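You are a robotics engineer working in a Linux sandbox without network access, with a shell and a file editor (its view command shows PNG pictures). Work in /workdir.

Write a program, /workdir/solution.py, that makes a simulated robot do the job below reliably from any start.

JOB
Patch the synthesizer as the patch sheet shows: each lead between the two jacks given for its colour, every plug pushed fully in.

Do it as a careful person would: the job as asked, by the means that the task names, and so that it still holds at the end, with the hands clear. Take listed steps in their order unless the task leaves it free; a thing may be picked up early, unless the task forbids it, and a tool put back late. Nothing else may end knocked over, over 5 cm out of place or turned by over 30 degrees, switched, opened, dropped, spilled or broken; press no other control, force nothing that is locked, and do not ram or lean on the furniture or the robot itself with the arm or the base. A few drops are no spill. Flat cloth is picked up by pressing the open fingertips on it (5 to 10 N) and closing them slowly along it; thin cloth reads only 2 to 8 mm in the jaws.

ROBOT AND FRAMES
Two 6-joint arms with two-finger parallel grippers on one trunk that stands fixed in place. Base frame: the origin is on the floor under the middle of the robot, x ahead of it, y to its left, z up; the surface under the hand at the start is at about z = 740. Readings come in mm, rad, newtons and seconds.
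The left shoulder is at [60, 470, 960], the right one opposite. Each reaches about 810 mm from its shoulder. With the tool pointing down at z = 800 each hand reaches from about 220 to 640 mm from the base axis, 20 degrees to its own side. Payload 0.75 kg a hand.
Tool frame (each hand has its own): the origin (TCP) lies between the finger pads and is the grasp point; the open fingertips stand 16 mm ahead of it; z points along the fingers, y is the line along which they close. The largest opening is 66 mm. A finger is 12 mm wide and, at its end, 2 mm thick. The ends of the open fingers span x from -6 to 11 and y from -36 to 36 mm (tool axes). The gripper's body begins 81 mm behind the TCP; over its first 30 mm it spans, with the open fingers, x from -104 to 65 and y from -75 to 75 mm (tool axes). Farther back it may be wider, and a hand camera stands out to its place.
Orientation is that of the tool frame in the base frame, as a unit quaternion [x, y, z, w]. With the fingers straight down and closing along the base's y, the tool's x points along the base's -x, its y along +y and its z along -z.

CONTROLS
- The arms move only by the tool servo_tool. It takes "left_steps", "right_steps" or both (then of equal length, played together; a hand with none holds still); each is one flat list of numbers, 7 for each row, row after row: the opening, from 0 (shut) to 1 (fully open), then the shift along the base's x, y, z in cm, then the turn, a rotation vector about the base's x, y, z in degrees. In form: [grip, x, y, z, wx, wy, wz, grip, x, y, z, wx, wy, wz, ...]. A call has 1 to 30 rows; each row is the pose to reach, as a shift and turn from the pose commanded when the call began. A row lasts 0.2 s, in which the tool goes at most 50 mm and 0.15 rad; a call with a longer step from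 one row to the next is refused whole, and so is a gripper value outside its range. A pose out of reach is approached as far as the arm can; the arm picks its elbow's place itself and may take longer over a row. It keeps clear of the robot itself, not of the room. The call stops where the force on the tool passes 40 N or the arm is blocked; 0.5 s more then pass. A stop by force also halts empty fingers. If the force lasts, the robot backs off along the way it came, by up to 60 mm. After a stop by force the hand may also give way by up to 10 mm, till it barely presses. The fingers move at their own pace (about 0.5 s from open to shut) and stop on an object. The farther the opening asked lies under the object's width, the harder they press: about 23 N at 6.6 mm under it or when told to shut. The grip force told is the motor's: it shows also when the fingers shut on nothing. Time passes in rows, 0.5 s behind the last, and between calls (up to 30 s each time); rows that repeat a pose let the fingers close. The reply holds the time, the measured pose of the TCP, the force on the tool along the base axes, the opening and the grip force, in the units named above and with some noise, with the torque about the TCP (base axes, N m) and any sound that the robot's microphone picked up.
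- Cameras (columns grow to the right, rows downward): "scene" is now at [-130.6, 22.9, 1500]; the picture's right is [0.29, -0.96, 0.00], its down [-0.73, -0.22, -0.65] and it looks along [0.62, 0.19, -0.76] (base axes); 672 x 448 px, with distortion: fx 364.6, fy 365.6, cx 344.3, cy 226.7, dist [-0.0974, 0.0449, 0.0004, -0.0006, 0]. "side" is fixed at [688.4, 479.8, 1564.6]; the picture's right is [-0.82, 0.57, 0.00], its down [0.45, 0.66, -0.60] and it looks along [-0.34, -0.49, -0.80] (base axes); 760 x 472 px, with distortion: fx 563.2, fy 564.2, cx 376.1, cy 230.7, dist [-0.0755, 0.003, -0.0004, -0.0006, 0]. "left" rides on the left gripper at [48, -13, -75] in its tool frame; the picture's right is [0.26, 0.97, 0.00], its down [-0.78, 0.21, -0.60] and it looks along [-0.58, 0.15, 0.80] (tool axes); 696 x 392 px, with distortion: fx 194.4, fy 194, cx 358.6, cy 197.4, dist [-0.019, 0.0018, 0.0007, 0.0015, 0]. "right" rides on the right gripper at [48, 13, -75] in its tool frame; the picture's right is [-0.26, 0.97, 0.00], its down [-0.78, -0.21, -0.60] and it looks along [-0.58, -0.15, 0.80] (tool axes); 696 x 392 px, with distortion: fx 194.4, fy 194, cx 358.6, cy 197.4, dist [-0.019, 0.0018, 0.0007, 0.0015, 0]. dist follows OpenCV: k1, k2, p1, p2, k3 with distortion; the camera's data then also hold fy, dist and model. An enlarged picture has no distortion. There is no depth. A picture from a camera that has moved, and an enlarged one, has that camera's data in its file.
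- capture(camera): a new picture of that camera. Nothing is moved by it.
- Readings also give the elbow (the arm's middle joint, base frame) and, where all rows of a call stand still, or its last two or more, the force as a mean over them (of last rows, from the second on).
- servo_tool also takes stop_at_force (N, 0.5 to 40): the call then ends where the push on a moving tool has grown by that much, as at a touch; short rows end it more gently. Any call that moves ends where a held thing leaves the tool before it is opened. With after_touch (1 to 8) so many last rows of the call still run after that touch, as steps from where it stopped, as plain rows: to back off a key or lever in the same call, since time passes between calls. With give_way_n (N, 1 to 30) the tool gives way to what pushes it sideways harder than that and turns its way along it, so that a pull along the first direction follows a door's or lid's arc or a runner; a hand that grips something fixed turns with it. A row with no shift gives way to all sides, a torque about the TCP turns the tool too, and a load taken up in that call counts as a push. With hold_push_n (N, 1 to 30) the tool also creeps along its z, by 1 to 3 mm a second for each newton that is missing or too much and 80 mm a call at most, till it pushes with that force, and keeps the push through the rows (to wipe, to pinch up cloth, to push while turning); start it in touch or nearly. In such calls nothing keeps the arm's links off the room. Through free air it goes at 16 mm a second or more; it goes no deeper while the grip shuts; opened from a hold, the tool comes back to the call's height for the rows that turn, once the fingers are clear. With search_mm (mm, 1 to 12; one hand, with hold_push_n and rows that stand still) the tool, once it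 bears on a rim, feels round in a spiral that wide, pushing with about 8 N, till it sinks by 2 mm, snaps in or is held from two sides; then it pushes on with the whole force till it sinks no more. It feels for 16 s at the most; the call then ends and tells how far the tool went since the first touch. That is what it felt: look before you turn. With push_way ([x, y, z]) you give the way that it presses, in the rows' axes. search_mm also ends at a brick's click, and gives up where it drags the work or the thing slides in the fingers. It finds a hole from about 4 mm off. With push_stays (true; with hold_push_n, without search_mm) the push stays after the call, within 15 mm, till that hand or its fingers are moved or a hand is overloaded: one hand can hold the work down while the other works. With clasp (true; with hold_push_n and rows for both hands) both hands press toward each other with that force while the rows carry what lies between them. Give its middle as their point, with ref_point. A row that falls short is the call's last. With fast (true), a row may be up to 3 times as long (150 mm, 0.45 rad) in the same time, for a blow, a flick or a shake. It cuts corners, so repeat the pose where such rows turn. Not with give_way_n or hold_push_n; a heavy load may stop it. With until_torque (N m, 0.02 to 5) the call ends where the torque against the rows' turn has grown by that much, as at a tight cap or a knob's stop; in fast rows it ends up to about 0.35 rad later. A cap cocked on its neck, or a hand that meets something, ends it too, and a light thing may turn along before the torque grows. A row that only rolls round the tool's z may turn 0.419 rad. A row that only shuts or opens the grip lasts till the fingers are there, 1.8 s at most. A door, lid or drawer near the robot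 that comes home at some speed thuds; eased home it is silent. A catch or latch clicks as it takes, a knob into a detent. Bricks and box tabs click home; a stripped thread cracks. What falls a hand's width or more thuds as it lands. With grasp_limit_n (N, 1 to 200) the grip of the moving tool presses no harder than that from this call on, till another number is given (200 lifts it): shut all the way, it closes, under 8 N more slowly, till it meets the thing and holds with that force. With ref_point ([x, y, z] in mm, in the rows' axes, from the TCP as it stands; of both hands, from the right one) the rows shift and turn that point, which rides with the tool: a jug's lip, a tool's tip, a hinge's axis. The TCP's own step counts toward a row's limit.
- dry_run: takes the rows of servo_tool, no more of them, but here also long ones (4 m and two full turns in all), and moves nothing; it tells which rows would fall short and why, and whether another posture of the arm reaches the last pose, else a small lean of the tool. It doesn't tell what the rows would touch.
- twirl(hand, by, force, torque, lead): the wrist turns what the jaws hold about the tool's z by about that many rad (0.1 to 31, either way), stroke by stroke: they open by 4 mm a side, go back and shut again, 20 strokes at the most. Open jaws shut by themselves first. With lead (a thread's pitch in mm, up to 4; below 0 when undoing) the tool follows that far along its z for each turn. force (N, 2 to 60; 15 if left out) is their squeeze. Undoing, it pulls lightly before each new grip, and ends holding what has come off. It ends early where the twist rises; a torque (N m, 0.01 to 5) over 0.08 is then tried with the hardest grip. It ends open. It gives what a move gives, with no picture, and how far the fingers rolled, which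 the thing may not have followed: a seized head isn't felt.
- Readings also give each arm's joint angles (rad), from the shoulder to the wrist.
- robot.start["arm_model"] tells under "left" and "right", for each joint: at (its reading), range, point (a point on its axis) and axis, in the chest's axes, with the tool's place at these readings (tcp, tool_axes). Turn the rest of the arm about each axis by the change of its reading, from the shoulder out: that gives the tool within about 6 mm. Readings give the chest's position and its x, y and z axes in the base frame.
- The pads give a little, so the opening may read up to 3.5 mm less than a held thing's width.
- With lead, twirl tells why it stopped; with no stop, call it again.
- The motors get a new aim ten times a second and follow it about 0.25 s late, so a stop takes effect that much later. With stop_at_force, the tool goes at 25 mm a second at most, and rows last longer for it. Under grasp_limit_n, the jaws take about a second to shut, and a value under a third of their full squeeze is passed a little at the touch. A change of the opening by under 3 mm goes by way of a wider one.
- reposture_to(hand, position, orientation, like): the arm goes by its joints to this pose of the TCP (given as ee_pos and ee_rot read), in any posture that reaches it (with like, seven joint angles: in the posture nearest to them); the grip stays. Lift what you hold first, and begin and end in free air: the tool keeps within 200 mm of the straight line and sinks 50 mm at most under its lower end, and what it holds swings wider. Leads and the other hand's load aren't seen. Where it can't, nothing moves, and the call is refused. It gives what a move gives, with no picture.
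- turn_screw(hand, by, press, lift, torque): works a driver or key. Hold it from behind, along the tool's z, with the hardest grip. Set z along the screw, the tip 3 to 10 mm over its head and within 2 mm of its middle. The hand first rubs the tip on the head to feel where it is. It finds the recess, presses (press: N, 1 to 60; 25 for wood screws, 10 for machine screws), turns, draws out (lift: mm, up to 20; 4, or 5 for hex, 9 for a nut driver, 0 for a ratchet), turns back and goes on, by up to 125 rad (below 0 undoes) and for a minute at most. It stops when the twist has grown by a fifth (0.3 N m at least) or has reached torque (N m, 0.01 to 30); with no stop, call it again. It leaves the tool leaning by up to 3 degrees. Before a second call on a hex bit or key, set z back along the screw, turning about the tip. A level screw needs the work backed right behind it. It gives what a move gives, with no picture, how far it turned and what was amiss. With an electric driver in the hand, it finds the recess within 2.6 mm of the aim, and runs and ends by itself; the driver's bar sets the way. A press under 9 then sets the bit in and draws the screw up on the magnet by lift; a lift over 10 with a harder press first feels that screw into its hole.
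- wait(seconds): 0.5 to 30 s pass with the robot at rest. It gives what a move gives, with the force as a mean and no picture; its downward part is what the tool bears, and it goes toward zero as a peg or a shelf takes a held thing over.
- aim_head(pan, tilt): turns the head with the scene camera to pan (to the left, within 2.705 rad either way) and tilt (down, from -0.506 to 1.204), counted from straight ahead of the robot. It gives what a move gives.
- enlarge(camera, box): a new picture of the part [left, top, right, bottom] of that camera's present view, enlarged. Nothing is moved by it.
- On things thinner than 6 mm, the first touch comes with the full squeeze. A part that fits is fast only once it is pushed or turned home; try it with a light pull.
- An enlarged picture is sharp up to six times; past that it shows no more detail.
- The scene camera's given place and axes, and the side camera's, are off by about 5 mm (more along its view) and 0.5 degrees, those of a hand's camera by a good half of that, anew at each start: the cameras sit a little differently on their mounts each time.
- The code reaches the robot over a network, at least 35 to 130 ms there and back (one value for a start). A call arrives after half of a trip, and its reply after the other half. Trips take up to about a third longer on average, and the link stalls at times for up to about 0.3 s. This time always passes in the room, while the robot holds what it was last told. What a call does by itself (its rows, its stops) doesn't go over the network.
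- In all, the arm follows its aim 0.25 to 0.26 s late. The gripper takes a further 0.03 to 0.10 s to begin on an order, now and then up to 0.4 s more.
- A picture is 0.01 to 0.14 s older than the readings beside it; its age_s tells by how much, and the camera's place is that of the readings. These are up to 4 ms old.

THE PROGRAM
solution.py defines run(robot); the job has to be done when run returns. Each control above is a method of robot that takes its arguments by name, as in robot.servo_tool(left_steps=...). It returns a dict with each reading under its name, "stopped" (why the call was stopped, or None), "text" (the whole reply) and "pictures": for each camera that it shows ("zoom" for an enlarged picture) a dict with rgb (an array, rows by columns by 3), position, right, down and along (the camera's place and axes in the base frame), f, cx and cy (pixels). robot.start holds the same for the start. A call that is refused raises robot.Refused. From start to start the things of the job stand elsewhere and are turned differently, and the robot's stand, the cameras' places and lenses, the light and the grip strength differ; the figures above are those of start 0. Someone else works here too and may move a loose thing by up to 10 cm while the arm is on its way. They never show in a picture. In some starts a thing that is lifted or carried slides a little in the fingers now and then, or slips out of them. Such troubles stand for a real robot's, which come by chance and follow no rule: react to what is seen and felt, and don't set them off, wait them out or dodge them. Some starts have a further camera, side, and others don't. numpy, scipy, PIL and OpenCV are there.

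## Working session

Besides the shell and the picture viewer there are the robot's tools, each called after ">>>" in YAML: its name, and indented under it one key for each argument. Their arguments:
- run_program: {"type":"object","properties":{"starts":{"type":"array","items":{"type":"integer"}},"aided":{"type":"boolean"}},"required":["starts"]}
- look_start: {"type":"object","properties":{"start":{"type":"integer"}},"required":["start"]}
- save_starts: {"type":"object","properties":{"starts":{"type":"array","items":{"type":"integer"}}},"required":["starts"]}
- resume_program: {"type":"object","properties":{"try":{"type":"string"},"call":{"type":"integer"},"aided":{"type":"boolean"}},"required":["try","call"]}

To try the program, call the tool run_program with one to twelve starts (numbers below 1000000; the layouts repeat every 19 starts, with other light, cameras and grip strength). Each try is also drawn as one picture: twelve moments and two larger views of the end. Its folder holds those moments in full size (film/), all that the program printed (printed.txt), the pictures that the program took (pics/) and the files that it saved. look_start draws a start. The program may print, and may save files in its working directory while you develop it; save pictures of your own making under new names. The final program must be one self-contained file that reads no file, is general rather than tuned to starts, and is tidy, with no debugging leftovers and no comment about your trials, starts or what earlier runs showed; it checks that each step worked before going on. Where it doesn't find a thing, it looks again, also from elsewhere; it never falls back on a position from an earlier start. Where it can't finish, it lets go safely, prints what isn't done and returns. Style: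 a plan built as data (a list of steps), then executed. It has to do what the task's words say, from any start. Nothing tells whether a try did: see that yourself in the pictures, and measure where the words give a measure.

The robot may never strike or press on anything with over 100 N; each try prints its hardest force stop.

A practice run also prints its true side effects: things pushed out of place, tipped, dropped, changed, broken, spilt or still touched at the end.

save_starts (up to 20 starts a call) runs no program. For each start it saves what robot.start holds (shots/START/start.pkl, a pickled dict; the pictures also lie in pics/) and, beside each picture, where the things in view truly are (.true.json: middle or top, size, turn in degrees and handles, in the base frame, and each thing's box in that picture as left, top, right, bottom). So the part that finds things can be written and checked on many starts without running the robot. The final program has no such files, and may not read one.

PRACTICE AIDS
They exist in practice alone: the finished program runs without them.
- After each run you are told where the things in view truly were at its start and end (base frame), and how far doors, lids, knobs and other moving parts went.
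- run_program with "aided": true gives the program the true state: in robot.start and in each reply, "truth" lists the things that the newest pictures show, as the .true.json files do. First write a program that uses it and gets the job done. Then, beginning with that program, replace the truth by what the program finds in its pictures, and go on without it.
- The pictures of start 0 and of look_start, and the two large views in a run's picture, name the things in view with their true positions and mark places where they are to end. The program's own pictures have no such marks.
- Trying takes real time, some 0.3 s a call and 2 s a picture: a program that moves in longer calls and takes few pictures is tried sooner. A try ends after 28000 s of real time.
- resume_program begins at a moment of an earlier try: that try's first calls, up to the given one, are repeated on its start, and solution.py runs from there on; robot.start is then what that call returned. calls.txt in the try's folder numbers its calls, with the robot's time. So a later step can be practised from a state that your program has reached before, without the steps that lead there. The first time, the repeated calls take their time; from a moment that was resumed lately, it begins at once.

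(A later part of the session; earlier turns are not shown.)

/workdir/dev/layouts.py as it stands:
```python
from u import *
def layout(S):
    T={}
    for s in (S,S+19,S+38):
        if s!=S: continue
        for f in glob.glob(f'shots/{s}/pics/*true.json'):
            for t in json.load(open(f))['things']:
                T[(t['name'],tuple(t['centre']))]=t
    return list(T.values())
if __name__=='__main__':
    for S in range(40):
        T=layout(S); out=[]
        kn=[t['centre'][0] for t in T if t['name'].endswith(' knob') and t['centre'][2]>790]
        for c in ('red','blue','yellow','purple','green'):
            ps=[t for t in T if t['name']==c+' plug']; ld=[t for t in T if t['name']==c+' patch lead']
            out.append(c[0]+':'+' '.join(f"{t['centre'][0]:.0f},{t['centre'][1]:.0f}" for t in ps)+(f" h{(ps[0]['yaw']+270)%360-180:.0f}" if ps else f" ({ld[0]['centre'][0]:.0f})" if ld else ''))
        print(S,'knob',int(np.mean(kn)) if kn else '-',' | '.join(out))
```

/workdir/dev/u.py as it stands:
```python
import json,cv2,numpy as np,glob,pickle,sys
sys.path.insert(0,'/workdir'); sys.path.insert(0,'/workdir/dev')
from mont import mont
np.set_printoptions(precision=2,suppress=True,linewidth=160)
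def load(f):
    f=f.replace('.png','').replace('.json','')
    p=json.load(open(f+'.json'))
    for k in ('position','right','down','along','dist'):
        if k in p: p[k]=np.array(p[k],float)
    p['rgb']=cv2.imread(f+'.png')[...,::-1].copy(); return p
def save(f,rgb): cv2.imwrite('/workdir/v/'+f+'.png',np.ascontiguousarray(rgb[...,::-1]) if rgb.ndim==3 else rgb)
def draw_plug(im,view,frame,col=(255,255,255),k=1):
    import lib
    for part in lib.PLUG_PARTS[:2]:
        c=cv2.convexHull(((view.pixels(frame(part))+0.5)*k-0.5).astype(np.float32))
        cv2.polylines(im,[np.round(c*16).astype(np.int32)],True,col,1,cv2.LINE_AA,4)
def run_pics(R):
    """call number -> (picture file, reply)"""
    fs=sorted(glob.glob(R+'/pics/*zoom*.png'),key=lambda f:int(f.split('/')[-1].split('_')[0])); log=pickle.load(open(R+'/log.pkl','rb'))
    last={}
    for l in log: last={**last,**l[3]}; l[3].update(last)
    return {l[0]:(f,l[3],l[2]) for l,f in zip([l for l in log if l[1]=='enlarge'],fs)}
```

```bash
cd /workdir && cat src/55_bench.py src/60_grasp.py src/65_pick.py
```

```text
# ---------------------------------------------------------------- the bench, as the cameras show it

Loose = namedtuple("Loose", "plug crowding")


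class Eye:
    """A camera that stands still for now."""

    def __init__(self, robot, camera):
        self.robot, self.camera = robot, camera
        self.view = View(robot.capture(camera=camera)["pictures"][camera])

    def look(self, point, width):
        """A picture round a point, about this wide there."""
        zoom = self.view.size[0] / self.view.scale_at(point) / width
        return enlarged(self.robot, self.camera, self.view.size, self.view.project(point), np.clip(zoom, 1.2, 6))


def hand_points(opening):
    """Points on the hand's surface, and how far each lies from the fingertips."""
    def span(a, b):
        return np.linspace(a, b, int(abs(b - a) / 14) + 2)

    points = []
    for z in np.r_[16:-30:-6, -30:-77:-12]:
        x0, x1, y0, y1 = (np.interp(z, FINGER_SECTIONS[:, 0], column) for column in FINGER_SECTIONS.T[1:])
        points += [(x, side * (y + opening / 2), z) for x, y, side in product(span(x0, x1), (y0, y1), (1, -1))]
    for block in HAND_BLOCKS:
        points += product(*(span(*ends) for ends in block))
    points = np.array(points)
    return points, np.hypot(points[:, 0], points[:, 2] - 16)


HAND_POINTS = {opening: hand_points(opening) for opening in (PICK_OPENING, RELEASE_OPENING)}


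def gap_to_posts(points, posts):
    """Each point's distance from the nearest upright block, given as x, y, half its width and depth, and its top."""
    posts = np.array(posts, float)[:, None]
    beyond = np.concatenate([np.abs(points[:, :2] - posts[..., :2]) - posts[..., 2:4],
                             points[:, 2:] - posts[..., 4:]], -1)
    return (np.linalg.norm(np.maximum(beyond, 0), axis=-1) + np.minimum(beyond.max(-1), 0)).min(0)


class Bench:
    """Where the synthesizer, the sheet and the leads are, and which jacks hold a plug."""

    def __init__(self, robot):
        self.robot = robot
        self.panel = self.picture = self.diagram = self.head = None
        self.overview = self.leads = None
        self.seated = {}

    def turn_head(self, pan):
        self.robot.aim_head(pan=pan, tilt=0.9)
        self.head = Eye(self.robot, "scene")

    def find_panel(self):
        """Finds the panel anew; the first time, it keeps a picture of it to know it by."""
        for pan in (0.0, 0.4, -0.4):
            self.turn_head(pan)
            self.panel, likeness = spot_panel(self.head.look(TABLE_MIDDLE + [0, 500 * pan, 0], 1000))
            view = self.view_panel() if likeness > 0.4 else None
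            if view:
                return view
        raise Setback("the synthesizer is not in view")

    def view_panel(self):
        """Updates the panel's pose. Returns a picture whose pose is in the panel's axes, or None if it is gone."""
        view = self.head.look(self.panel.t, 440)
        camera = self.panel.inv() @ view.pose
        picture = drawn_panel(PRINT_SCALE) if self.picture is None else self.picture
        change, agree = track_panel(view, Pose(), camera, picture, np.array([5, 5, 8, 0.5, 0.5, 2]), (12, 4, 3),
                                    Colours(view.rgb).leads(margin=2))
        log('  panel agree', agree, change.t) #DEV
        if agree < 12:
            return None
        self.panel = level_panel(view, change @ camera)
        view.pose = change @ camera
        if self.picture is None:
            grid = view.project(panel_grid(PRINT_SCALE)).astype(np.float32)
            self.picture = cv2.remap(view.grey, grid, None, cv2.INTER_CUBIC)
        return view

    def read_patch(self):
        patch = {}
        for aside, width in ((0, 700), (-150, 700), (150, 700), (0, 1000)):
            found, diagram = read_sheet(self.head.look(self.panel([aside, 220, 90]), width))
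            if len(found) > len(patch):
                patch, self.diagram = found, diagram
            if len(patch) == len(HUES):
                break
        return patch

    def seat_height(self, view, colours, jack):
        """How far the plug in a jack stands out above its seat, or None if it isn't there."""
        colour = self.seated[jack]
        home = Plug(JACKS[jack], -UP)
        hidden = colours.leads(but=colour)
        spine = view.project(home.at(np.linspace(-BODY, -8, 10)))
        if sample((colours.mask(colour) | hidden).astype(np.float32), spine).mean() < 0.6:
            return None
        to_camera = view.pose.inv()
        plug = fit_plug(view, colours.cover(colour), home.moved(to_camera), to_camera.R[:, 1],
                        [0.02, 0.5, 4, 1, 0.1], hidden).moved(view.pose)
        log('  seat', jack, plug.shoulder - JACKS[jack], round(plug.misfit, 2)) #DEV
        return plug.shoulder[2] if plug.misfit < 0.6 else 0.0

    def level_under(self, view, pixel):
        """The heights of what may carry a thing that shows at a pixel."""
        x, y, _ = self.panel.inv()(view.on_level(pixel, PANEL_Z + PLUG_HALF)[0])
        gap = max(abs(x) - SYNTH_HALF[0], abs(y) - SYNTH_HALF[1])
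        return [PANEL_Z] * int(gap < 5) + [TABLE_Z] * int(gap > -15)

    def loose_plugs(self, eye, colour, worst):
        """The plugs of a colour that a camera shows outside the jacks."""
        wide = eye.look(TABLE_MIDDLE, 1150)
        colours = Colours(wide.rgb)
        if eye is self.head:
            self.overview, self.leads = wide, colours.leads().astype(np.float32)
        cover = colours.cover(colour)
        sheets = self.diagram([[-230, 25 - DIAGRAM_RISE, 0], [230, 25 - DIAGRAM_RISE, 0], [230, 100, 0], [-230, 100, 0]])
        cv2.fillConvexPoly(cover, np.clip(wide.project(sheets), -9999, 9999).astype(np.int32), 0)
        broad = int(24 * wide.scale_at(TABLE_MIDDLE))
        cover[cv2.dilate(cv2.blur(cover, (broad, broad)), np.ones((broad + 3,) * 2)) > 0.85] = 0
        standing = [Plug(self.panel(JACKS[jack]), -UP) for jack in self.seated if self.seated[jack] == colour]

        found, views = [], []
        for pixel, _ in plug_shapes(cover, wide.scale_at(TABLE_MIDDLE), 10):
            place = wide.on_level(pixel, TABLE_Z + 15)[0]
            if (len(found) + len(standing) == 2 or len(views) == 4 or place[0] > self.diagram.t[0] - 60
                    or any(view.inside(view.project(place), 70) for view in views)):
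                continue
            view = eye.look(place, 290)
            views.append(view)
            found += self.plugs_in(view, colour, standing + [loose.plug for loose in found], worst)
        return sorted(found, key=lambda loose: loose.plug.misfit)[:2 - len(standing)]

    def plugs_in(self, view, colour, known, worst):
        """The resting plugs of a colour in a close picture, other than the known ones."""
        colours = Colours(view.rgb)
        cover, hidden = colours.cover(colour), colours.leads(but=colour)
        leads = colours.leads(margin=0).astype(np.float32)
        scale = view.scale_at(view.on_level(view.size / 2, TABLE_Z + 15)[0])
        flanks = np.array(list(product([0], [-16, -13, -10, -7.5, 7.5, 10, 13, 16], range(-22, -6, 2))))
        found = []

        def is_new(pixel):
            return all(np.linalg.norm(view.project(plug.middle) - pixel) > 8 * scale
                       for plug in known + [loose.plug for loose in found])

        for pixel, way in plug_shapes(cover, scale):
            if is_new(pixel) and view.inside(pixel, 20 * scale):
                plug = min((resting_plug(view, cover, hidden, pixel, way, level)
                            for level in self.level_under(view, pixel)), key=lambda plug: plug.misfit)
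                log('  cand', plug.at(-11), describe(plug), round(plug.misfit, 2)) if plug.misfit < 0.9 else None #DEV
                if plug.misfit < worst and plug.way[2] < 0.25 and is_new(view.project(plug.middle)):
                    frame = Pose(axes(plug.way, view.pose.t - plug.middle), plug.shoulder)
                    found.append(Loose(plug, sample(leads, view.project(frame(flanks))).mean()))
        return found

    def litter(self, place, radius):
        """The share of the table round a place that leads cover."""
        points = panel_grid(0.5, (radius, radius)) + [*place[:2], TABLE_Z + 3]
        return sample(self.leads, self.overview.project(points)).mean()

    def tangle(self, pose, plugged):
        """A cost for the hand's body coming near the cables that arch between these jacks."""
        points, spans = HAND_POINTS[RELEASE_OPENING]
        posts = [(*place[:2], 0, 0, ARCH_HEIGHT) for a, b in product(plugged, repeat=2) if plugged[a] == plugged[b]
                 for place in np.linspace(JACKS[a], (JACKS[a] + JACKS[b]) / 2, 6)]
        gap = gap_to_posts((self.panel.inv() @ pose)(points[spans > 90]), posts).min()
        return (max(45 - gap, 0) / 15) ** 2

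    def clearance(self, pose, opening):
        """How much room the hand has at a pose, beyond what its errors need."""
        points, spans = HAND_POINTS[opening]
        points = pose(points)
        posts = [(0, 0, *SYNTH_HALF, 0)] + [(x, KNOB_Y, 9, 9, 16) for x in MODULE_X]
        posts += [(*JACKS[jack][:2], PLUG_HALF, PLUG_HALF, BODY + TAIL) for jack in self.seated]
        back = max(self.panel.t[0], pose.t[0]) + 40
        gaps = np.min([gap_to_posts(self.panel.inv()(points), posts), gap_to_posts(points, ROBOT_POSTS),
                       points[:, 2] - TABLE_Z - 30 * ((spans > 80) & (np.abs(points[:, 1]) > 350)),
                       (points - [back, 0, TABLE_Z]) @ [-np.cos(SHEET_LEAN), 0, np.sin(SHEET_LEAN)]], axis=0)
        return ((gaps - np.interp(spans, [8, 50, 200], [-2.3, 4, 17])) / (0.2 + spans / 150)).min()
# ---------------------------------------------------------------- choosing grasps and stances

Grasp = namedtuple("Grasp", "cost held side")
Stance = namedtuple("Stance", "cost facing")

ACROSS = np.array([0.0, 1.0, 0.0])
TOWARD_CAMERA = unit([0.45, 0.0, -0.89])
HOVER = np.array([-10.0, 0.0, 24.0])
GRIP_POINT, GRIP_ALONG = np.array([1.0, 0.0, 11.8]), 15.0

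# A held plug's tilt from the tool's x toward its z, in degrees. At the first ones the hand can
# plug it in while its camera sees the jack; the others only serve to lay it down elsewhere.
PLUGGING_TILTS = (35, 30, 40, 45)
MOVING_TILTS = (35, 25, 15, 5, -5, -15, 55, 180, 195, 210)


def held_plug(tilt):
    """A plug in the tool's axes, as deep between the fingertips as a table under it allows."""
    way = np.array([np.cos(np.radians(tilt)), 0, np.sin(np.radians(tilt))])
    up = np.sign(way[0]) * np.array([way[2], 0, -way[0]])
    depth = min((corner - GRIP_POINT) @ up for corner in FINGER_EDGES[2]) + PLUG_HALF
    return Plug(GRIP_POINT + depth * up + GRIP_ALONG * way, way)


def tilt_of(held):
    return np.degrees(np.arctan2(held.way[2], held.way[0]))


def grasp_pose(held, side, plug, back=0.0):
    """The tool's pose with a plug where it is to be held, closing along side; or so far back from there."""
    R = axes(plug.way, side) @ axes(held.way, ACROSS).T
    return Pose(R, plug.middle + R @ (back * TOWARD_CAMERA - held.middle))


def level_side(held, plug):
    return np.sign(held.way[0]) * unit(np.cross(plug.way - [1e-3, 0, 0], UP))


def awkwardness(hand, bench, poses, opening):
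    """A cost for going to the last of these poses through the others; infinite where the hand can't."""
    ease = np.inf
    for pose in poses[::-1]:
        ease = min(ease, hand.chain.ease(pose))
        if ease < 0.7:
            return np.inf
    clearance = min(bench.clearance(pose, opening) for pose in poses)
    return 3 / ease ** 2 + max(10 - clearance, 0) ** 2 / 25 if clearance > 0 else np.inf


def best_grasp(hand, bench, plug, tilts, rolls=None):
    """The easiest grasp of a plug, or None."""
    flat = plug.way[2] > -0.3
    best = Grasp(np.inf, None, None)
    for tilt, roll in product(tilts, rolls or ((0, -10, 10) if flat else sorted(range(-165, 181, 15), key=abs))):
        held = held_plug(tilt)
        side = rotation(np.radians(roll) * plug.way) @ level_side(held, plug)
        poses = [grasp_pose(held, side, plug, back) for back in (60, 0)]
        cost = min(abs(tilt - 35) / 7, 4 + abs(tilt - 35) / 50) + (side[2] / (0.12 if flat else 0.5)) ** 2
        if cost < best.cost and poses[0].R[2, 2] < -0.3:
            cost += awkwardness(hand, bench, poses, PICK_OPENING)
            best = min(best, Grasp(cost, held, side), key=lambda grasp: grasp.cost)
    return best if best.held else None


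def upright(held, tip):
    """The tool's pose, facing along x, with its plug pointing down and the plug's tip at a place."""
    R = axes(-UP, [1, 0, 0]) @ axes(held.way, UP).T
    return Pose(R, tip - R @ held.tip)


def jack_axes(jack, facing):
    return Pose(rotation(facing * UP), JACKS[jack])


def best_stance(hand, bench, held, colour, jack):
    """The easiest way to face a jack with a held plug, as an angle in the panel's axes; or None."""
    if not 22 < tilt_of(held) < 54:
        return None
    stances = []
    for aside in range(-70, 71, 5):
        frame = bench.panel @ jack_axes(jack, np.radians(90 + aside))
        poses = [frame @ upright(held, tip) for tip in (HOVER, -PIN * UP)]
        cost = (aside / 35) ** 2 + awkwardness(hand, bench, poses, RELEASE_OPENING)
        if cost < np.inf:
            cost += bench.tangle(poses[-1], {**bench.seated, jack: colour})
        stances.append(Stance(cost, np.radians(90 + aside)))
    return min(stances) if min(stances).cost < np.inf else None


def best_resting_place(hand, bench, held, takers, anchor):
    """The pose in which to lay a held plug down so that one of the takers can grasp it for plugging, or None.

    anchor is where the lead's other end is plugged in, if it is.
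    """
    best = (np.inf, None)
    for x, y, angle in product(range(260, 421, 40), range(-300, 301, 50), np.radians(range(0, 360, 45))):
        plug = Plug([x, y, TABLE_Z + PLUG_HALF], heading(angle))
        cost = 40 * bench.litter(plug.middle, 35) + 15 * bench.litter(plug.at(-110), 60)
        if anchor is None:
            cost += max(bench.panel.inv()(plug.at(np.array([0, -200])))[:, 1].max() + 140, 0) / 15
        else:
            away = (plug.shoulder - anchor) * [1, 1, 0]
            plug = Plug(plug.shoulder + 6 * UP, plug.way - 0.8 * UP)
            cost += ((np.linalg.norm(away) - 125) / 20) ** 2 + (angle_between(away, heading(angle)) / 20) ** 2
        if cost < min(best[0], 15):
            pose = grasp_pose(held, level_side(held, plug), plug).shifted(3 * UP)
            cost += awkwardness(hand, bench, [pose.shifted(80 * UP), pose], PICK_OPENING)
            if cost < best[0]:
                grasps = [best_grasp(taker, bench, plug, [35], [0] if anchor is None else [0, -30, 30]) for taker in takers]
                cost += 2 * min((grasp.cost for grasp in grasps if grasp), default=np.inf)
                best = min(best, (cost, pose), key=lambda place: place[0])
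    return best[1]
# ---------------------------------------------------------------- picking a plug up

def pick(hand, bench, colour, plug, grasp, tilts):
    """Grasps a plug under the hand camera's eye and lifts it. Returns it in the tool's axes."""
    hover = grasp_pose(grasp.held, grasp.side, plug, 60)
    hand.grip = LOOK_OPENING
    hand.travel(hand.raised(hover, hover.t[2] + 90), hover)
    guess = plug.moved(hand.pose.inv())
    seen = Sight(hand, colour, guess.middle, 2.2).search(guess, 30)
    if seen is None:
        raise Setback(f"the {colour} plug is not where it was")
    found = seen.moved(hand.pose)
    log(' found', found.at(-11), describe(found), round(found.misfit, 2), truth(colour)) #DEV

    if angle_between(found.way, plug.way) > 8:
        way = found.way * [1, 1, found.way[2] < -0.2]
        rise = max(PLUG_HALF, -(PIN + BODY / 2) * way[2]) - max(PLUG_HALF, -(PIN + BODY / 2) * plug.way[2])
        turned = Plug(plug.middle + rise * UP + way * BODY / 2, way)
        grasp = best_grasp(hand, bench, turned, tilts) or best_grasp(hand, bench, turned, MOVING_TILTS)
        if grasp is None:
            raise Setback(f"the {hand.name} hand has no room at the {colour} plug")
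        log(' regrasp', round(tilt_of(grasp.held)), grasp.side, round(grasp.cost, 1)) #DEV
        hand.travel(grasp_pose(grasp.held, grasp.side, found, 45), pace=15)

    hand.grip = PICK_OPENING
    for back, limits in ((20, [5, 3.0, 6]), (0, [2.0, 3.0, 2.8])):
        for _ in range(4):
            hand.move(*([grasp_pose(grasp.held, grasp.side, found, 13)] if back == 0 and _ == 0 else []),
                      grasp_pose(grasp.held, grasp.side, found, back), pace=4 + back / 4)
            guess = found.moved(hand.pose.inv())
            seen = Sight(hand, colour, guess.middle, 3).plug(guess)
            if seen is None:
                raise Setback(f"the {colour} plug went out of sight")
            found = seen.moved(hand.pose)
            miss = (seen.middle + back * TOWARD_CAMERA - grasp.held.middle) @ axes(grasp.held.way, ACROSS)
            aside, deep, along = np.abs(miss)
            log(' back', back, 'miss', miss, 'tilt', round(tilt_of(seen), 1), round(np.degrees(seen.way[1]), 1), 'fit', round(seen.misfit, 2), 'F', hand.force) #DEV
            touching = back == 0 and hand.force[2] > 7
            if np.all(np.array([along, aside, deep * (not touching)]) < limits) and angle_between(seen.way, grasp.held.way) < 9:
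                break
    if hand.force[2] > 10:
        hand.move(hand.pose.shifted(0.5 * UP), strain=0)

    hand.set_grip(0)
    log(' closed', hand.opening, hand.force) #DEV
    if not hand.holds_plug():
        raise Setback(f"the fingers did not close on the {colour} plug alone")
    hand.move(hand.pose.shifted(12 * UP), hand.raised(hand.pose, hand.pose.t[2] + 50), pace=10)
    return check_held(hand, colour, Plug(seen.shoulder * [1, 0, 1], seen.way * [1, 0, 1]))


def check_held(hand, colour, held, sight=None):
    """The held plug, as known so far and as the hand's camera shows it now."""
    if not hand.holds_plug():
        raise Setback(f"the {colour} plug slipped out of the fingers")
    sight = sight or Sight(hand, colour, held.middle, 3)
    seen, unmoved = sight.plug(held), sight.fit(held, [0.01, 0.3, 0.3, 0.3, 0.01])
    if seen is None:
        log(' held unseen', round(unmoved.misfit, 2)) #DEV
        return held
    log(' held', seen.at(-GRIP_ALONG) - GRIP_POINT, 'tip', seen.tip, 'tilt', round(tilt_of(seen), 1), round(np.degrees(seen.way[1]), 1), 'fit', round(seen.misfit, 2), round(unmoved.misfit, 2), 'w', hand.opening) #DEV
    if seen.misfit < 0.6 * unmoved.misfit:
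        return seen
    if angle_between(seen.way, held.way) > 8:
        return unmoved
    return Plug(0.6 * unmoved.shoulder + 0.4 * seen.shoulder, 0.6 * unmoved.way + 0.4 * seen.way)
```

```bash
cd /workdir && cat src/70_insert.py src/80_job.py dev/wrap.py
```

```text
# ---------------------------------------------------------------- plugging in

# The strokes with which the tip feels for the hole: from and to, the way the hand faces, and how far aside.
STROKES = [(0.5, 4.5, 0.0), (-3.5, 1.5, 0.0), (-2.0, 4.0, 1.1), (-2.0, 4.0, -1.1)]


class Insertion:
    """Brings a held plug into a jack. Places are in the jack's axes: x the way the hand faces, z up."""

    def __init__(self, hand, bench, colour, jack, held, facing):
        self.hand, self.bench, self.colour, self.jack, self.held = hand, bench, colour, jack, held
        self.on_panel = jack_axes(jack, facing)
        self.frame = bench.panel @ self.on_panel

    def pose(self, tip):
        return self.frame @ upright(self.held, np.array(tip, float))

    def tip(self):
        return self.frame.inv()(self.hand.pose(self.held.tip))

    def sight(self, reaches):
        """Sees the plug and the panel in one picture, which ties the jack to the arm's readings."""
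        hand = self.hand
        sight = Sight(hand, self.colour, self.held.at(0), 2)
        self.held = check_held(hand, self.colour, self.held, sight)
        tool, agree = track_panel(sight.view, self.on_panel @ self.frame.inv() @ hand.pose, hand.mount,
                                  self.bench.picture, np.array([8, 8, 8, 4, 4, 4.0]), reaches,
                                  sight.fingers | sight.colours.leads(margin=2))
        before = self.tip() #DEV
        if agree < 12:
            log(' agree', agree) #DEV
            return False
        self.frame = hand.pose @ tool.inv() @ self.on_panel
        log(' agree', agree, 'tip', before, '->', self.tip(), truth(self.colour)) #DEV
        return True

    def line_up(self):
        for aside in (0, 12, -12):
            if aside:
                self.hand.move(self.pose(HOVER + [0, aside, 8]))
            if self.sight((64, 20, 6, 3)):
                break
        else:
            raise Setback("the hand's camera does not find the panel")
        for _ in range(3):
            if not 20 < tilt_of(self.held) < 56:
                raise Setback(f"the {self.colour} plug turned in the fingers")
            self.hand.move(self.pose([0, 0, 7]))
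            if self.sight((20, 6, 3)) and np.linalg.norm(self.tip() - 7 * UP) < 4:
                return
        raise Setback(f"the {self.colour} plug does not come to rest over its jack")

    def press(self, tip, force):
        self.hand.press(self.pose(tip), self.held.tip, -force * self.frame.R[:, 2])
        log('  press', np.array(tip), force, '->', self.tip(), self.hand.force, self.hand.heard) #DEV
        if not self.hand.holds_plug():
            raise Setback(f"the {self.colour} plug slipped out of the fingers")

    def sinks(self):
        """Whether the pin goes on down where it is."""
        tip = self.tip()
        self.press([*tip[:2], -8], 2)
        return self.tip()[2] < max(min(tip[2] - 1.2, -3), -5)

    def stroke(self, start, end, aside):
        """Sets the tip on the panel and slides it forward. Returns whether it dropped into the jack."""
        place = np.array([start, aside])
        for height in (3.0, 2.0):
            self.hand.move(self.pose([*place, height]))
            log('  lower', self.tip(), self.hand.force) #DEV
        self.press([*(1.5 * place - 0.5 * self.tip()[:2]), -2], 0.5)
        level, stride = 0.0, 1.5
        for _ in range(9):
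            tip = self.tip()
            if tip[2] < level - 1.1:
                if self.sinks():
                    return True
                level = self.tip()[2]
            if tip[0] > end or stride > 4:
                break
            level = min(max(level, tip[2]), 0.6)
            self.press([tip[0] + stride, 1.5 * aside - 0.5 * tip[1], min(tip[2], level) - 0.2], 2.5)
            stride = 1.5 if self.tip()[0] > tip[0] + 0.5 else stride + 1
        return False

    def push(self):
        """Pushes harder and harder till the plug snaps home. Returns whether it did."""
        hand = self.hand
        hand.heard, middle = "", self.tip()[:2]
        for force in (7, 12, 16, 20, 24, 28):
            self.press([*middle, np.clip(self.tip()[2] - 2, -PIN - 1, -8)], force)
            if "snap" in hand.heard or self.tip()[2] > -4:
                break
        home = "snap" in hand.heard or self.tip()[2] < 1 - PIN
        if home:
            self.press([*middle, self.tip()[2] - 1], 10)
        hand.press(hand.pose, self.held.tip, -UP)
        return home

    def run(self):
        for _ in range(3):
            self.line_up()
            if any(self.stroke(*stroke) for stroke in STROKES) and self.push():
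                return
            self.hand.move(self.pose([*self.tip()[:2], 10]), self.pose(HOVER))
        raise Setback(f"the {self.colour} plug does not go into its jack")
# ---------------------------------------------------------------- the job

Choice = namedtuple("Choice", "cost hand plug grasp jack")
Step = namedtuple("Step", "colour jacks ends")


class Patcher:
    def __init__(self, robot):
        self.robot = robot
        self.troubles = (Setback, robot.Refused)
        self.hands = [Hand(robot, name) for name in ("left", "right")]
        self.bench = Bench(robot)
        self.tried = []

    def let_go(self, hand):
        """Opens the fingers a little, draws them off whatever they are at and parks the hand."""
        for rise in (20, -5, 60):
            try:
                if hand.grip < RELEASE_OPENING:
                    hand.set_grip(RELEASE_OPENING)
                if hand.pose.t[2] < PANEL_Z + ARCH_HEIGHT:
                    back = -hand.pose.R[:, 2]
                    path = [hand.pose.shifted(by * back) for by in (6, 14, 24)] if hand.aim_known else [hand.pose]
                    path.append(path[-1].shifted(90 * back * [1, 1, 0] + rise * UP))
                    hand.travel(*map(hand.raised, path), pace=20)
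                hand.park()
                return
            except self.troubles as trouble:
                print(f"Drawing back: {trouble}")
                log('SETBACK let_go', trouble) #DEV
                snapshot(self) #DEV

    def review(self):
        """Looks at the panel and forgets the plugs that are not home in their jacks."""
        bench = self.bench
        view = bench.view_panel() or bench.find_panel()
        colours = Colours(view.rgb)
        for jack, colour in list(bench.seated.items()):
            height = bench.seat_height(view, colours, jack)
            if height is None or height > 3:
                log('GONE', jack, height) #DEV
                del bench.seated[jack]

    def viewpoints(self):
        """The cameras to look for a plug with, one after the other."""
        yield self.bench.head
        if "side" in self.robot.start["pictures"]:
            yield Eye(self.robot, "side")
        for hand, x in product(self.hands, (self.bench.panel.t[0], 260)):
            lookout = Pose(rotation([0, -0.5, 0]) @ hand.rest.R, [x, 0.35 * hand.rest.t[1], hand.rest.t[2]])
            hand.travel(hand.raised(lookout))
            yield Eye(self.robot, hand.name)
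            hand.park()

    def choices(self, step, plugs, stances):
        """The ways to go on with these plugs; without a jack if the plug must first be laid elsewhere."""
        for hand, (plug, crowding) in product(self.hands, plugs):
            doubt = 30 * crowding + 20 * max(plug.misfit - 0.45, 0) + 4 * sum(
                np.linalg.norm(plug.middle - place) < 15 for place in self.tried)
            grasp = best_grasp(hand, self.bench, plug, PLUGGING_TILTS)
            for jack, stance in stances[hand].items() if grasp else ():
                yield Choice(doubt + grasp.cost + stance.cost, hand, plug, grasp, jack)
            grasp = best_grasp(hand, self.bench, plug, MOVING_TILTS)
            if grasp:
                yield Choice(doubt + grasp.cost + 15, hand, plug, grasp, None)

    def choose(self, step, stances):
        """The best plug, hand and jack to go on with."""
        for worst in (0.62, 0.8):
            for eye in self.viewpoints():
                plugs = self.bench.loose_plugs(eye, step.colour, worst)
                log(' eye', eye.camera, [round(float(p.crowding), 2) for p in plugs], 'truth', truth(step.colour)) #DEV
                choice = min(self.choices(step, plugs, stances), key=lambda choice: choice.cost, default=None)
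                if choice:
                    for hand in self.hands:
                        hand.park()
                    return choice
        raise Setback(f"no {step.colour} plug can be found and grasped")

    def stances(self, hand, step):
        """How the hand would face each open jack of a step, if it can."""
        stances = {jack: best_stance(hand, self.bench, held_plug(35), step.colour, jack)
                   for jack in step.jacks if jack not in self.bench.seated}
        log(' stances', hand.name, {j: (round(s.cost, 1), round(np.degrees(s.facing) - 90)) for j, s in stances.items() if s}) #DEV
        return {jack: stance for jack, stance in stances.items() if stance}

    def hoisted(self, hand):
        """The pose, in front of the synthesizer, at which a lead hangs free from the hand."""
        x = np.clip(hand.pose.t[0], 290, self.bench.panel.t[0] - 140)
        return hand.raised(Pose(hand.pose.R, [x, *hand.pose.t[1:]]), TABLE_Z + 310)

    def lay_down(self, hand, held, takers, anchor):
        pose = best_resting_place(hand, self.bench, held, takers, anchor)
        if pose is None:
            raise Setback("there is no place to lay the plug")
        log(' lay down', pose(held.middle), describe(held.moved(pose))) #DEV
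        way = pose.R @ held.way
        path = [hand.raised(pose, TABLE_Z + 90)]
        if anchor is None:
            path = [self.hoisted(hand), hand.raised(pose.shifted(-150 * way), TABLE_Z + 300), *path]
        hand.travel(hand.raised(hand.pose, PANEL_Z + 70), *path, pace=20)
        hand.move(pose, pace=10)

    def carry(self, insertion, step, anchor):
        """Brings the plug over its jack. A lead's free end is first set down in front of the synthesizer."""
        hand, x = insertion.hand, JACKS[insertion.jack][0]
        hover, near = insertion.pose(HOVER), hand.raised(insertion.pose(HOVER + [-35, 0, 15]))
        if anchor is None:
            between = np.mean([JACKS[jack][0] for jack in step.jacks])
            landing = self.bench.panel([np.clip(between, x - 50, x + 50), -170, 0])
            over = hand.raised(Pose(hover.R, landing), TABLE_Z + 300)
            path = [self.hoisted(hand), over, over, over, hand.raised(over.shifted(-70 * UP))]
        else:
            path = [hand.raised(hand.pose.toward(near, 0.3), near.t[2])]
        hand.travel(*path, near, hover, pace=20)

    def plug_in(self, step):
        """Plugs one more end of a lead in, or lays it where that can be done."""
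        bench = self.bench
        stances = {hand: self.stances(hand, step) for hand in self.hands}
        takers = [hand for hand in self.hands if stances[hand]]
        if not takers:
            raise Setback(f"no hand can get at the jacks of the {step.colour} lead")
        anchor = next((bench.panel(JACKS[jack]) for jack in step.jacks if jack in bench.seated), None)
        _, hand, plug, grasp, jack = self.choose(step, stances)
        log(' choice', hand.name, plug.at(-11), describe(plug), 'tilt', round(tilt_of(grasp.held)), grasp.side, round(grasp.cost, 1), jack) #DEV
        self.tried.append(plug.middle)
        held = pick(hand, bench, step.colour, plug, grasp, PLUGGING_TILTS if jack else MOVING_TILTS)
        stance = jack and best_stance(hand, bench, held, step.colour, jack)
        if stance:
            insertion = Insertion(hand, bench, step.colour, jack, held, stance.facing)
            try:
                self.carry(insertion, step, anchor)
                insertion.run()
                bench.seated[jack] = step.colour
                return
            except self.troubles as trouble:
                print(f"At {jack}: {trouble}")
                log('SETBACK insertion', trouble, truth(step.colour)) #DEV
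                snapshot(self) #DEV
                held = insertion.held
        if hand.holds_plug():
            self.lay_down(hand, held, takers, anchor)

    def done(self, step):
        return sum(jack in self.bench.seated for jack in step.jacks) >= step.ends

    def carry_out(self, step):
        """Tries a step till the panel shows it done."""
        self.tried = []
        for _ in range(5):
            if self.done(step):
                return
            log('STEP', step, clock()) #DEV
            try:
                self.plug_in(step)
            except self.troubles as trouble:
                print(f"The {step.colour} lead: {trouble}")
                log('SETBACK', trouble, truth(step.colour)) #DEV
                snapshot(self) #DEV
            for hand in self.hands:
                self.let_go(hand)
            self.review()


def make_plan(patch):
    """The steps in order: leads by their outputs from left to right, so that no plug bars the way to a later jack."""
    order = sorted(patch, key=lambda colour: min(JACKS[jack][0] for jack in patch[colour]))
    return [Step(colour, patch[colour], ends) for colour in order for ends in (1, 2)]


def run(robot):
    patcher = Patcher(robot)
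    plan = []
    try:
        for hand in patcher.hands:
            hand.park()
        patcher.bench.find_panel()
        plan = make_plan(patcher.bench.read_patch())
        for step in plan * 2:
            patcher.carry_out(step)
    except patcher.troubles as trouble:
        print(f"Giving up: {trouble}")
    patched = [step.colour for step in plan if step.ends == 2 and patcher.done(step)]
    missing = [colour for colour in HUES if colour not in patched]
    print("Not patched: " + ", ".join(missing) if missing else "Every lead is patched.")
import pickle, time as _time, traceback
np.set_printoptions(precision=1,suppress=True,linewidth=200,legacy='1.25') if np.__version__>='2' else np.set_printoptions(precision=1,suppress=True,linewidth=200)
_out=open('out.txt','w'); _R=[]
def log(*a): print(_R[0].n,*a,file=_out,flush=True)
class Logged:
    def __init__(s,r): s.r=r; s.start=r.start; s.n=0; s.log=[]; s.truth={}; s.aims=[]
    def __getattr__(s,name):
        f=getattr(s.r,name)
        if name=='Refused': return f
        def g(**k):
            s.n+=1; r=f(**k)
            for c,p in r['pictures'].items():
                cv2.imwrite(f'c{s.n:03d}.jpg',p['rgb'][...,::-1],[cv2.IMWRITE_JPEG_QUALITY,90])
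            for c in HUES:
                ts=[t for t in r.get('truth') or [] if t['name']==c+' plug']
                if ts and r['pictures']: s.truth[c]=ts
            s.log.append((s.n,name,k,{a:b for a,b in r.items() if a!='pictures'}))
            extra=[l for l in r['text'].split('\n') if not l.startswith(('left_','right_','time','chest','head','left joints','right joints','taken','stops so far')) and 'times; it has' not in l]
            if extra: log('   ',name,extra)
            return r
        return g
    def save(s): pickle.dump(s.log,open('log.pkl','wb')); pickle.dump(s.aims,open('aims.pkl','wb'))
def truth(c): return ' '.join(f"T{np.array(t['centre']).astype(int)}h{(t['yaw']+270)%360-180:.0f}d{90-t['tilt']}" for t in _R[0].truth.get(c,[]))
_T0=_time.time()
def clock(): return f"real {_time.time()-_T0:.0f} robot {[l[3]['time'] for l in _R[0].log if 'time' in l[3]][-1]} at {_time.strftime('%H:%M:%S')}"
def describe(p): return f"h{np.degrees(np.arctan2(p.way[1],p.way[0])):.0f}d{-np.degrees(np.arcsin(p.way[2])):.0f}"
def snapshot(p):
    r=_R[0]
    if 'side' in r.start['pictures']:
        v=View(r.start['pictures']['side']); enlarged(r,'side',v.size,v.project(p.bench.panel([0,-80,0])),1.8)
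    else: p.bench.head.look(p.bench.panel([0,-80,0]),700)
_run=run
def run(robot):
    robot=Logged(robot); _R.append(robot); t=_time.time()
    try: _run(robot)
    except Exception: log(traceback.format_exc()); raise
    finally: log('END real',round(_time.time()-t),'cpu',round(_time.process_time())); robot.save()
```

```bash
cd /workdir && cat dev/t23.py dev/replay.py dev/show.sh && python3 dev/layouts.py | head -120
```

```text
from replay import *
for R,ks in (('runs/019_start1',[26,292,509,807,1044]),('runs/019_start0',None),('runs/019_start2',None)):
    r=Replay(R)
    for k in ks or r.calls(r'^\d+  agree \d+ tip \[ *-(1\d|[789])')[:10:2]:
        h=r.hand(k); s=Sight(h,r.colour(k),0,0); hid=s.fingers|s.colours.leads(margin=2)
        tool=r.bench.panel.inv()@h.pose
        out=[];t=time.time()
        for dy in (-30,-15,0,15):
            row=[]
            for dx in (-56,-20,0,20,56):
                p,a=track_panel(s.view,tool.shifted([dx,dy,0]),h.mount,r.bench.picture,np.array([8,8,8,4,4,4.]),(64,20,6,3),hid)
                d=p(GRIP_POINT)-tool(GRIP_POINT)
                row.append(f'{a}({d[0]:.0f},{d[1]:.0f},{d[2]:.0f})' if a>5 else '.')
            out.append(' '.join(row))
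        print(R[-1],k,' | '.join(out),round((time.time()-t)/20,2))
from u import *
import lib,time,re,os
from lib import *
lib.log=lambda *a:None
lib.describe=lambda p:f"h{np.degrees(np.arctan2(p.way[1],p.way[0])):.0f}d{-np.degrees(np.arcsin(p.way[2])):.0f}"
lib.truth=lambda c:''
class Rb: Refused=KeyError
class Replay:
    def __init__(s,R):
        s.R=R; s.P=run_pics(R); S=int(R.split('start')[1])
        rb=Rb(); rb.start=pickle.load(open(R+'/start.pkl' if os.path.exists(R+'/start.pkl') else f'shots/{S}/start.pkl','rb')); s.patcher=Patcher(rb); s.bench=b=s.patcher.bench
        s.hands={h.name:h for h in s.patcher.hands}
        ks=iter(sorted(s.P))
        class E:
            def look(e,*a): return s.view(next(ks))
        b.head=E(); b.turn_head=lambda p:None
        b.find_panel(); b.read_patch()
        s.out=open(R+'/out.txt').read().split('\n')
    def view(s,k): return View(load(s.P[k][0]))
    def hand(s,k):
        f,r,a=s.P[k]; h=s.hands[a['camera']]; h.take(r); v=s.view(k); h.look=lambda *a:v; return h
    def colour(s,k):
        return [re.search(r"colour='(\w+)'",l).group(1) for l in s.out if ' STEP ' in l and int(l.split()[0])<k][-1]
    def calls(s,pat): return [int(l.split()[0]) for l in s.out if re.search(pat,l)]
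#!/bin/bash
awk -v a=$2 -v b=$3 '$1>=a && $1<=b' /workdir/runs/$1/out.txt | grep -v "seat \|stances\|panel agree\|heard: " | sed 's/  */ /g; s/\[ /[/g; s/ \]/]/g; s/(the readings.*//' | cut -c1-${4:-150}
0 knob 542 r:401,282 445,281 h89 | b:303,328 347,333 h97 | y:309,-40 265,-44 h-85 | p:369,-208 326,-201 h-98 | g:482,-253 458,-216 h-146
1 knob - r:389,153 426,129 h56 | b:272,109 315,120 h105 | y:435,-190 394,-204 h-71 | p:310,-239 268,-249 h-76 | g:498,-308 492,-264 h-172
2 knob 516 r:318,182 361,189 h99 | b:212,157 253,152 h94 | y:356,-162 312,-155 h-99 | p:290,-70 254,-63 h-100 | g:388,-228 408,-189 h154
3 knob 535 r:324,28 367,18 h66 | b:244,56 281,81 h108 | y:360,-284 316,-279 h-97 | p:291,-195 246,-213 h-82 | g:433,-387 405,-353 h-142
4 knob 560 r:325,113 369,115 h93 | b:286,221 325,201 h63 | y:355,-261 319,-236 h-124 | p:258,-265 215,-275 h-77 | g:474,-316 450,-279 h-147
5 knob 523 r:320,129 362,144 h110 | b:225,133 269,131 h87 | y:357,-124 317,-140 h-74 | p:267,-128 229,-113 h-106 | g:536,-311 529,-268 h-171
6 knob 517 r:336,104 379,94 h84 | b:257,64 291,78 h114 | y:372,-257 328,-262 h-84 | p:290,-237 246,-235 h-93 | g:434,-345 449,-303 h160
7 knob 517 r:416,296 456,304 h111 | b:253,222 295,208 h74 | y:356,-169 312,-164 h-98 | p:297,-57 254,-64 h-80 | g:491,-260 501,-217 h167
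8 knob - r:383,160 422,179 h116 | b:359,300 402,296 h86 | y:414,15 387,34 h-112 | p:390,-127 347,-135 h-79 | g:528,-200 537,-157 h168
9 knob - r:363,264 408,266 h90 | b:343,179 384,171 h88 | y:400,58 358,46 h-74 | p:320,-88 276,-89 h-89 | g:512,-146 524,-103 h164
10 knob 513 r:328,217 366,193 h56 | b:249,316 290,333 h112 | y:373,-112 329,-114 h-87 | p:340,-46 297,-41 h-97 | g:487,-166 492,-122 h173
11 knob 506 r:319,275 362,283 h101 | b:236,273 280,268 h83 | y:355,-12 318,-35 h-58 | p:370,-188 327,-178 h-103 | g:552,-208 546,-164 h-172
12 knob 520 r:406,294 448,309 h110 | b:304,285 343,305 h116 | y:372,-74 329,-80 h-82 | p:292,-172 254,-193 h-62 | g:422,-244 435,-202 h162
13 knob - r:363,169 405,182 h107 | b:277,163 320,155 h81 | y:416,-279 375,-262 h-113 | p:335,-301 291,-302 h-89 | g:522,-359 524,-315 h178
14 knob - r:378,187 416,209 h121 | b:275,61 317,76 h108 | y:407,-208 367,-226 h-66 | p:349,-133 300,-123 h-104 | g:537,-320 550,-278 h163
15 knob 573 r:451,196 495,188 h80 | b:351,175 390,195 h117 | y:408,-219 365,-229 h-76 | p:303,-189 275,-183 h-103 | g:464,-349 447,-309 h-157
16 knob - r:398,76 442,76 h91 | b:390,191 434,197 h98 | y:418,-233 375,-222 h-105 | p:328,-232 287,-216 h-111 | g:507,-294 507,-250 h179
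17 knob 523 r:386,188 430,191 h93 | b:230,135 273,129 h83 | y:373,-187 331,-198 h-75 | p:264,-211 220,-214 h-86 | g:412,-358 387,-322 h-145
18 knob - r:365,25 409,22 h88 | b:273,105 317,99 h82 | y:446,-185 401,-178 h-96 | p:416,-255 383,-243 h-94 | g:586,-362 589,-318 h176
19 knob 554 r:401,282 445,281 h89 | b:303,328 347,333 h97 | y:309,-40 265,-44 h-85 | p:369,-208 326,-201 h-98 | g:482,-253 458,-216 h-146
20 knob - r:389,153 426,129 h56 | b:272,109 315,120 h105 | y:435,-190 394,-204 h-71 | p:310,-239 268,-249 h-76 | g:498,-308 492,-265 h-172
21 knob 516 r:318,182 361,189 h99 | b:212,157 253,152 h94 | y:356,-162 312,-155 h-99 | p:290,-70 254,-63 h-100 | g:388,-228 408,-189 h154
22 knob - r:324,28 367,18 h66 | b:244,56 281,81 h108 | y:360,-284 316,-279 h-97 | p:291,-195 246,-213 h-82 | g:433,-387 405,-353 h-142
23 knob 560 r:325,113 369,115 h93 | b:286,221 325,201 h63 | y:355,-261 319,-236 h-124 | p:258,-265 215,-275 h-77 | g:474,-316 450,-279 h-147
24 knob 523 r:320,129 362,144 h110 | b:225,133 269,131 h87 | y:357,-124 317,-140 h-74 | p:267,-128 229,-113 h-106 | g:536,-311 529,-268 h-171
25 knob 525 r:336,104 379,94 h84 | b:257,64 291,78 h114 | y:372,-257 328,-262 h-84 | p:290,-237 246,-235 h-93 | g:434,-345 449,-303 h160
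26 knob 516 r:416,296 456,304 h111 | b:253,222 294,208 h74 | y:356,-169 313,-163 h-98 | p:297,-57 254,-64 h-80 | g:491,-260 501,-217 h167
27 knob 578 r:383,160 422,179 h116 | b:359,300 402,296 h86 | y:414,15 387,34 h-112 | p:390,-127 347,-135 h-79 | g:528,-200 537,-157 h168
28 knob - r:363,264 408,266 h90 | b:343,179 384,171 h88 | y:400,58 358,46 h-74 | p:320,-89 276,-89 h-89 | g:512,-146 524,-104 h164
29 knob 535 r:328,217 366,194 h56 | b:249,317 290,333 h112 | y:373,-111 329,-114 h-87 | p:340,-46 297,-41 h-97 | g:487,-166 492,-122 h173
30 knob 506 r:319,275 362,283 h101 | b:236,273 280,268 h83 | y:355,-11 318,-35 h-58 | p:370,-188 327,-178 h-103 | g:552,-207 546,-164 h-172
31 knob 520 r:406,294 448,309 h110 | b:304,285 343,305 h116 | y:372,-74 329,-80 h-82 | p:292,-172 254,-193 h-62 | g:422,-244 435,-202 h162
32 knob 575 r:363,169 405,182 h107 | b:277,163 320,155 h81 | y:416,-279 375,-262 h-113 | p:335,-301 291,-302 h-89 | g:522,-359 524,-315 h178
33 knob 605 r:378,187 416,209 h121 | b:275,61 317,76 h108 | y:407,-208 367,-226 h-66 | p:349,-133 300,-123 h-104 | g:537,-320 550,-278 h163
34 knob 568 r:451,196 495,188 h80 | b:351,175 390,195 h117 | y:408,-219 365,-229 h-76 | p:303,-189 275,-183 h-103 | g:464,-349 447,-309 h-157
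35 knob - r:398,76 442,76 h91 | b:390,191 434,197 h98 | y:418,-233 375,-222 h-105 | p:328,-232 287,-216 h-111 | g:507,-294 507,-250 h179
36 knob 550 r:386,188 430,191 h93 | b:230,135 273,129 h83 | y:373,-187 331,-198 h-75 | p:264,-211 220,-214 h-86 | g:412,-358 387,-322 h-145
37 knob 584 r:365,24 409,22 h88 | b:273,105 317,99 h82 | y:446,-186 401,-179 h-96 | p:416,-255 383,-244 h-94 | g:586,-362 589,-318 h176
38 knob 542 r:401,283 445,282 h89 | b:303,328 347,333 h97 | y:309,-40 265,-44 h-85 | p:369,-208 326,-201 h-98 | g:482,-253 458,-216 h-146
39 knob 592 r:389,153 426,129 h56 | b:272,109 315,120 h105 | y:435,-190 394,-204 h-71 | p:310,-239 268,-249 h-76 | g:498,-308 492,-265 h-172
```

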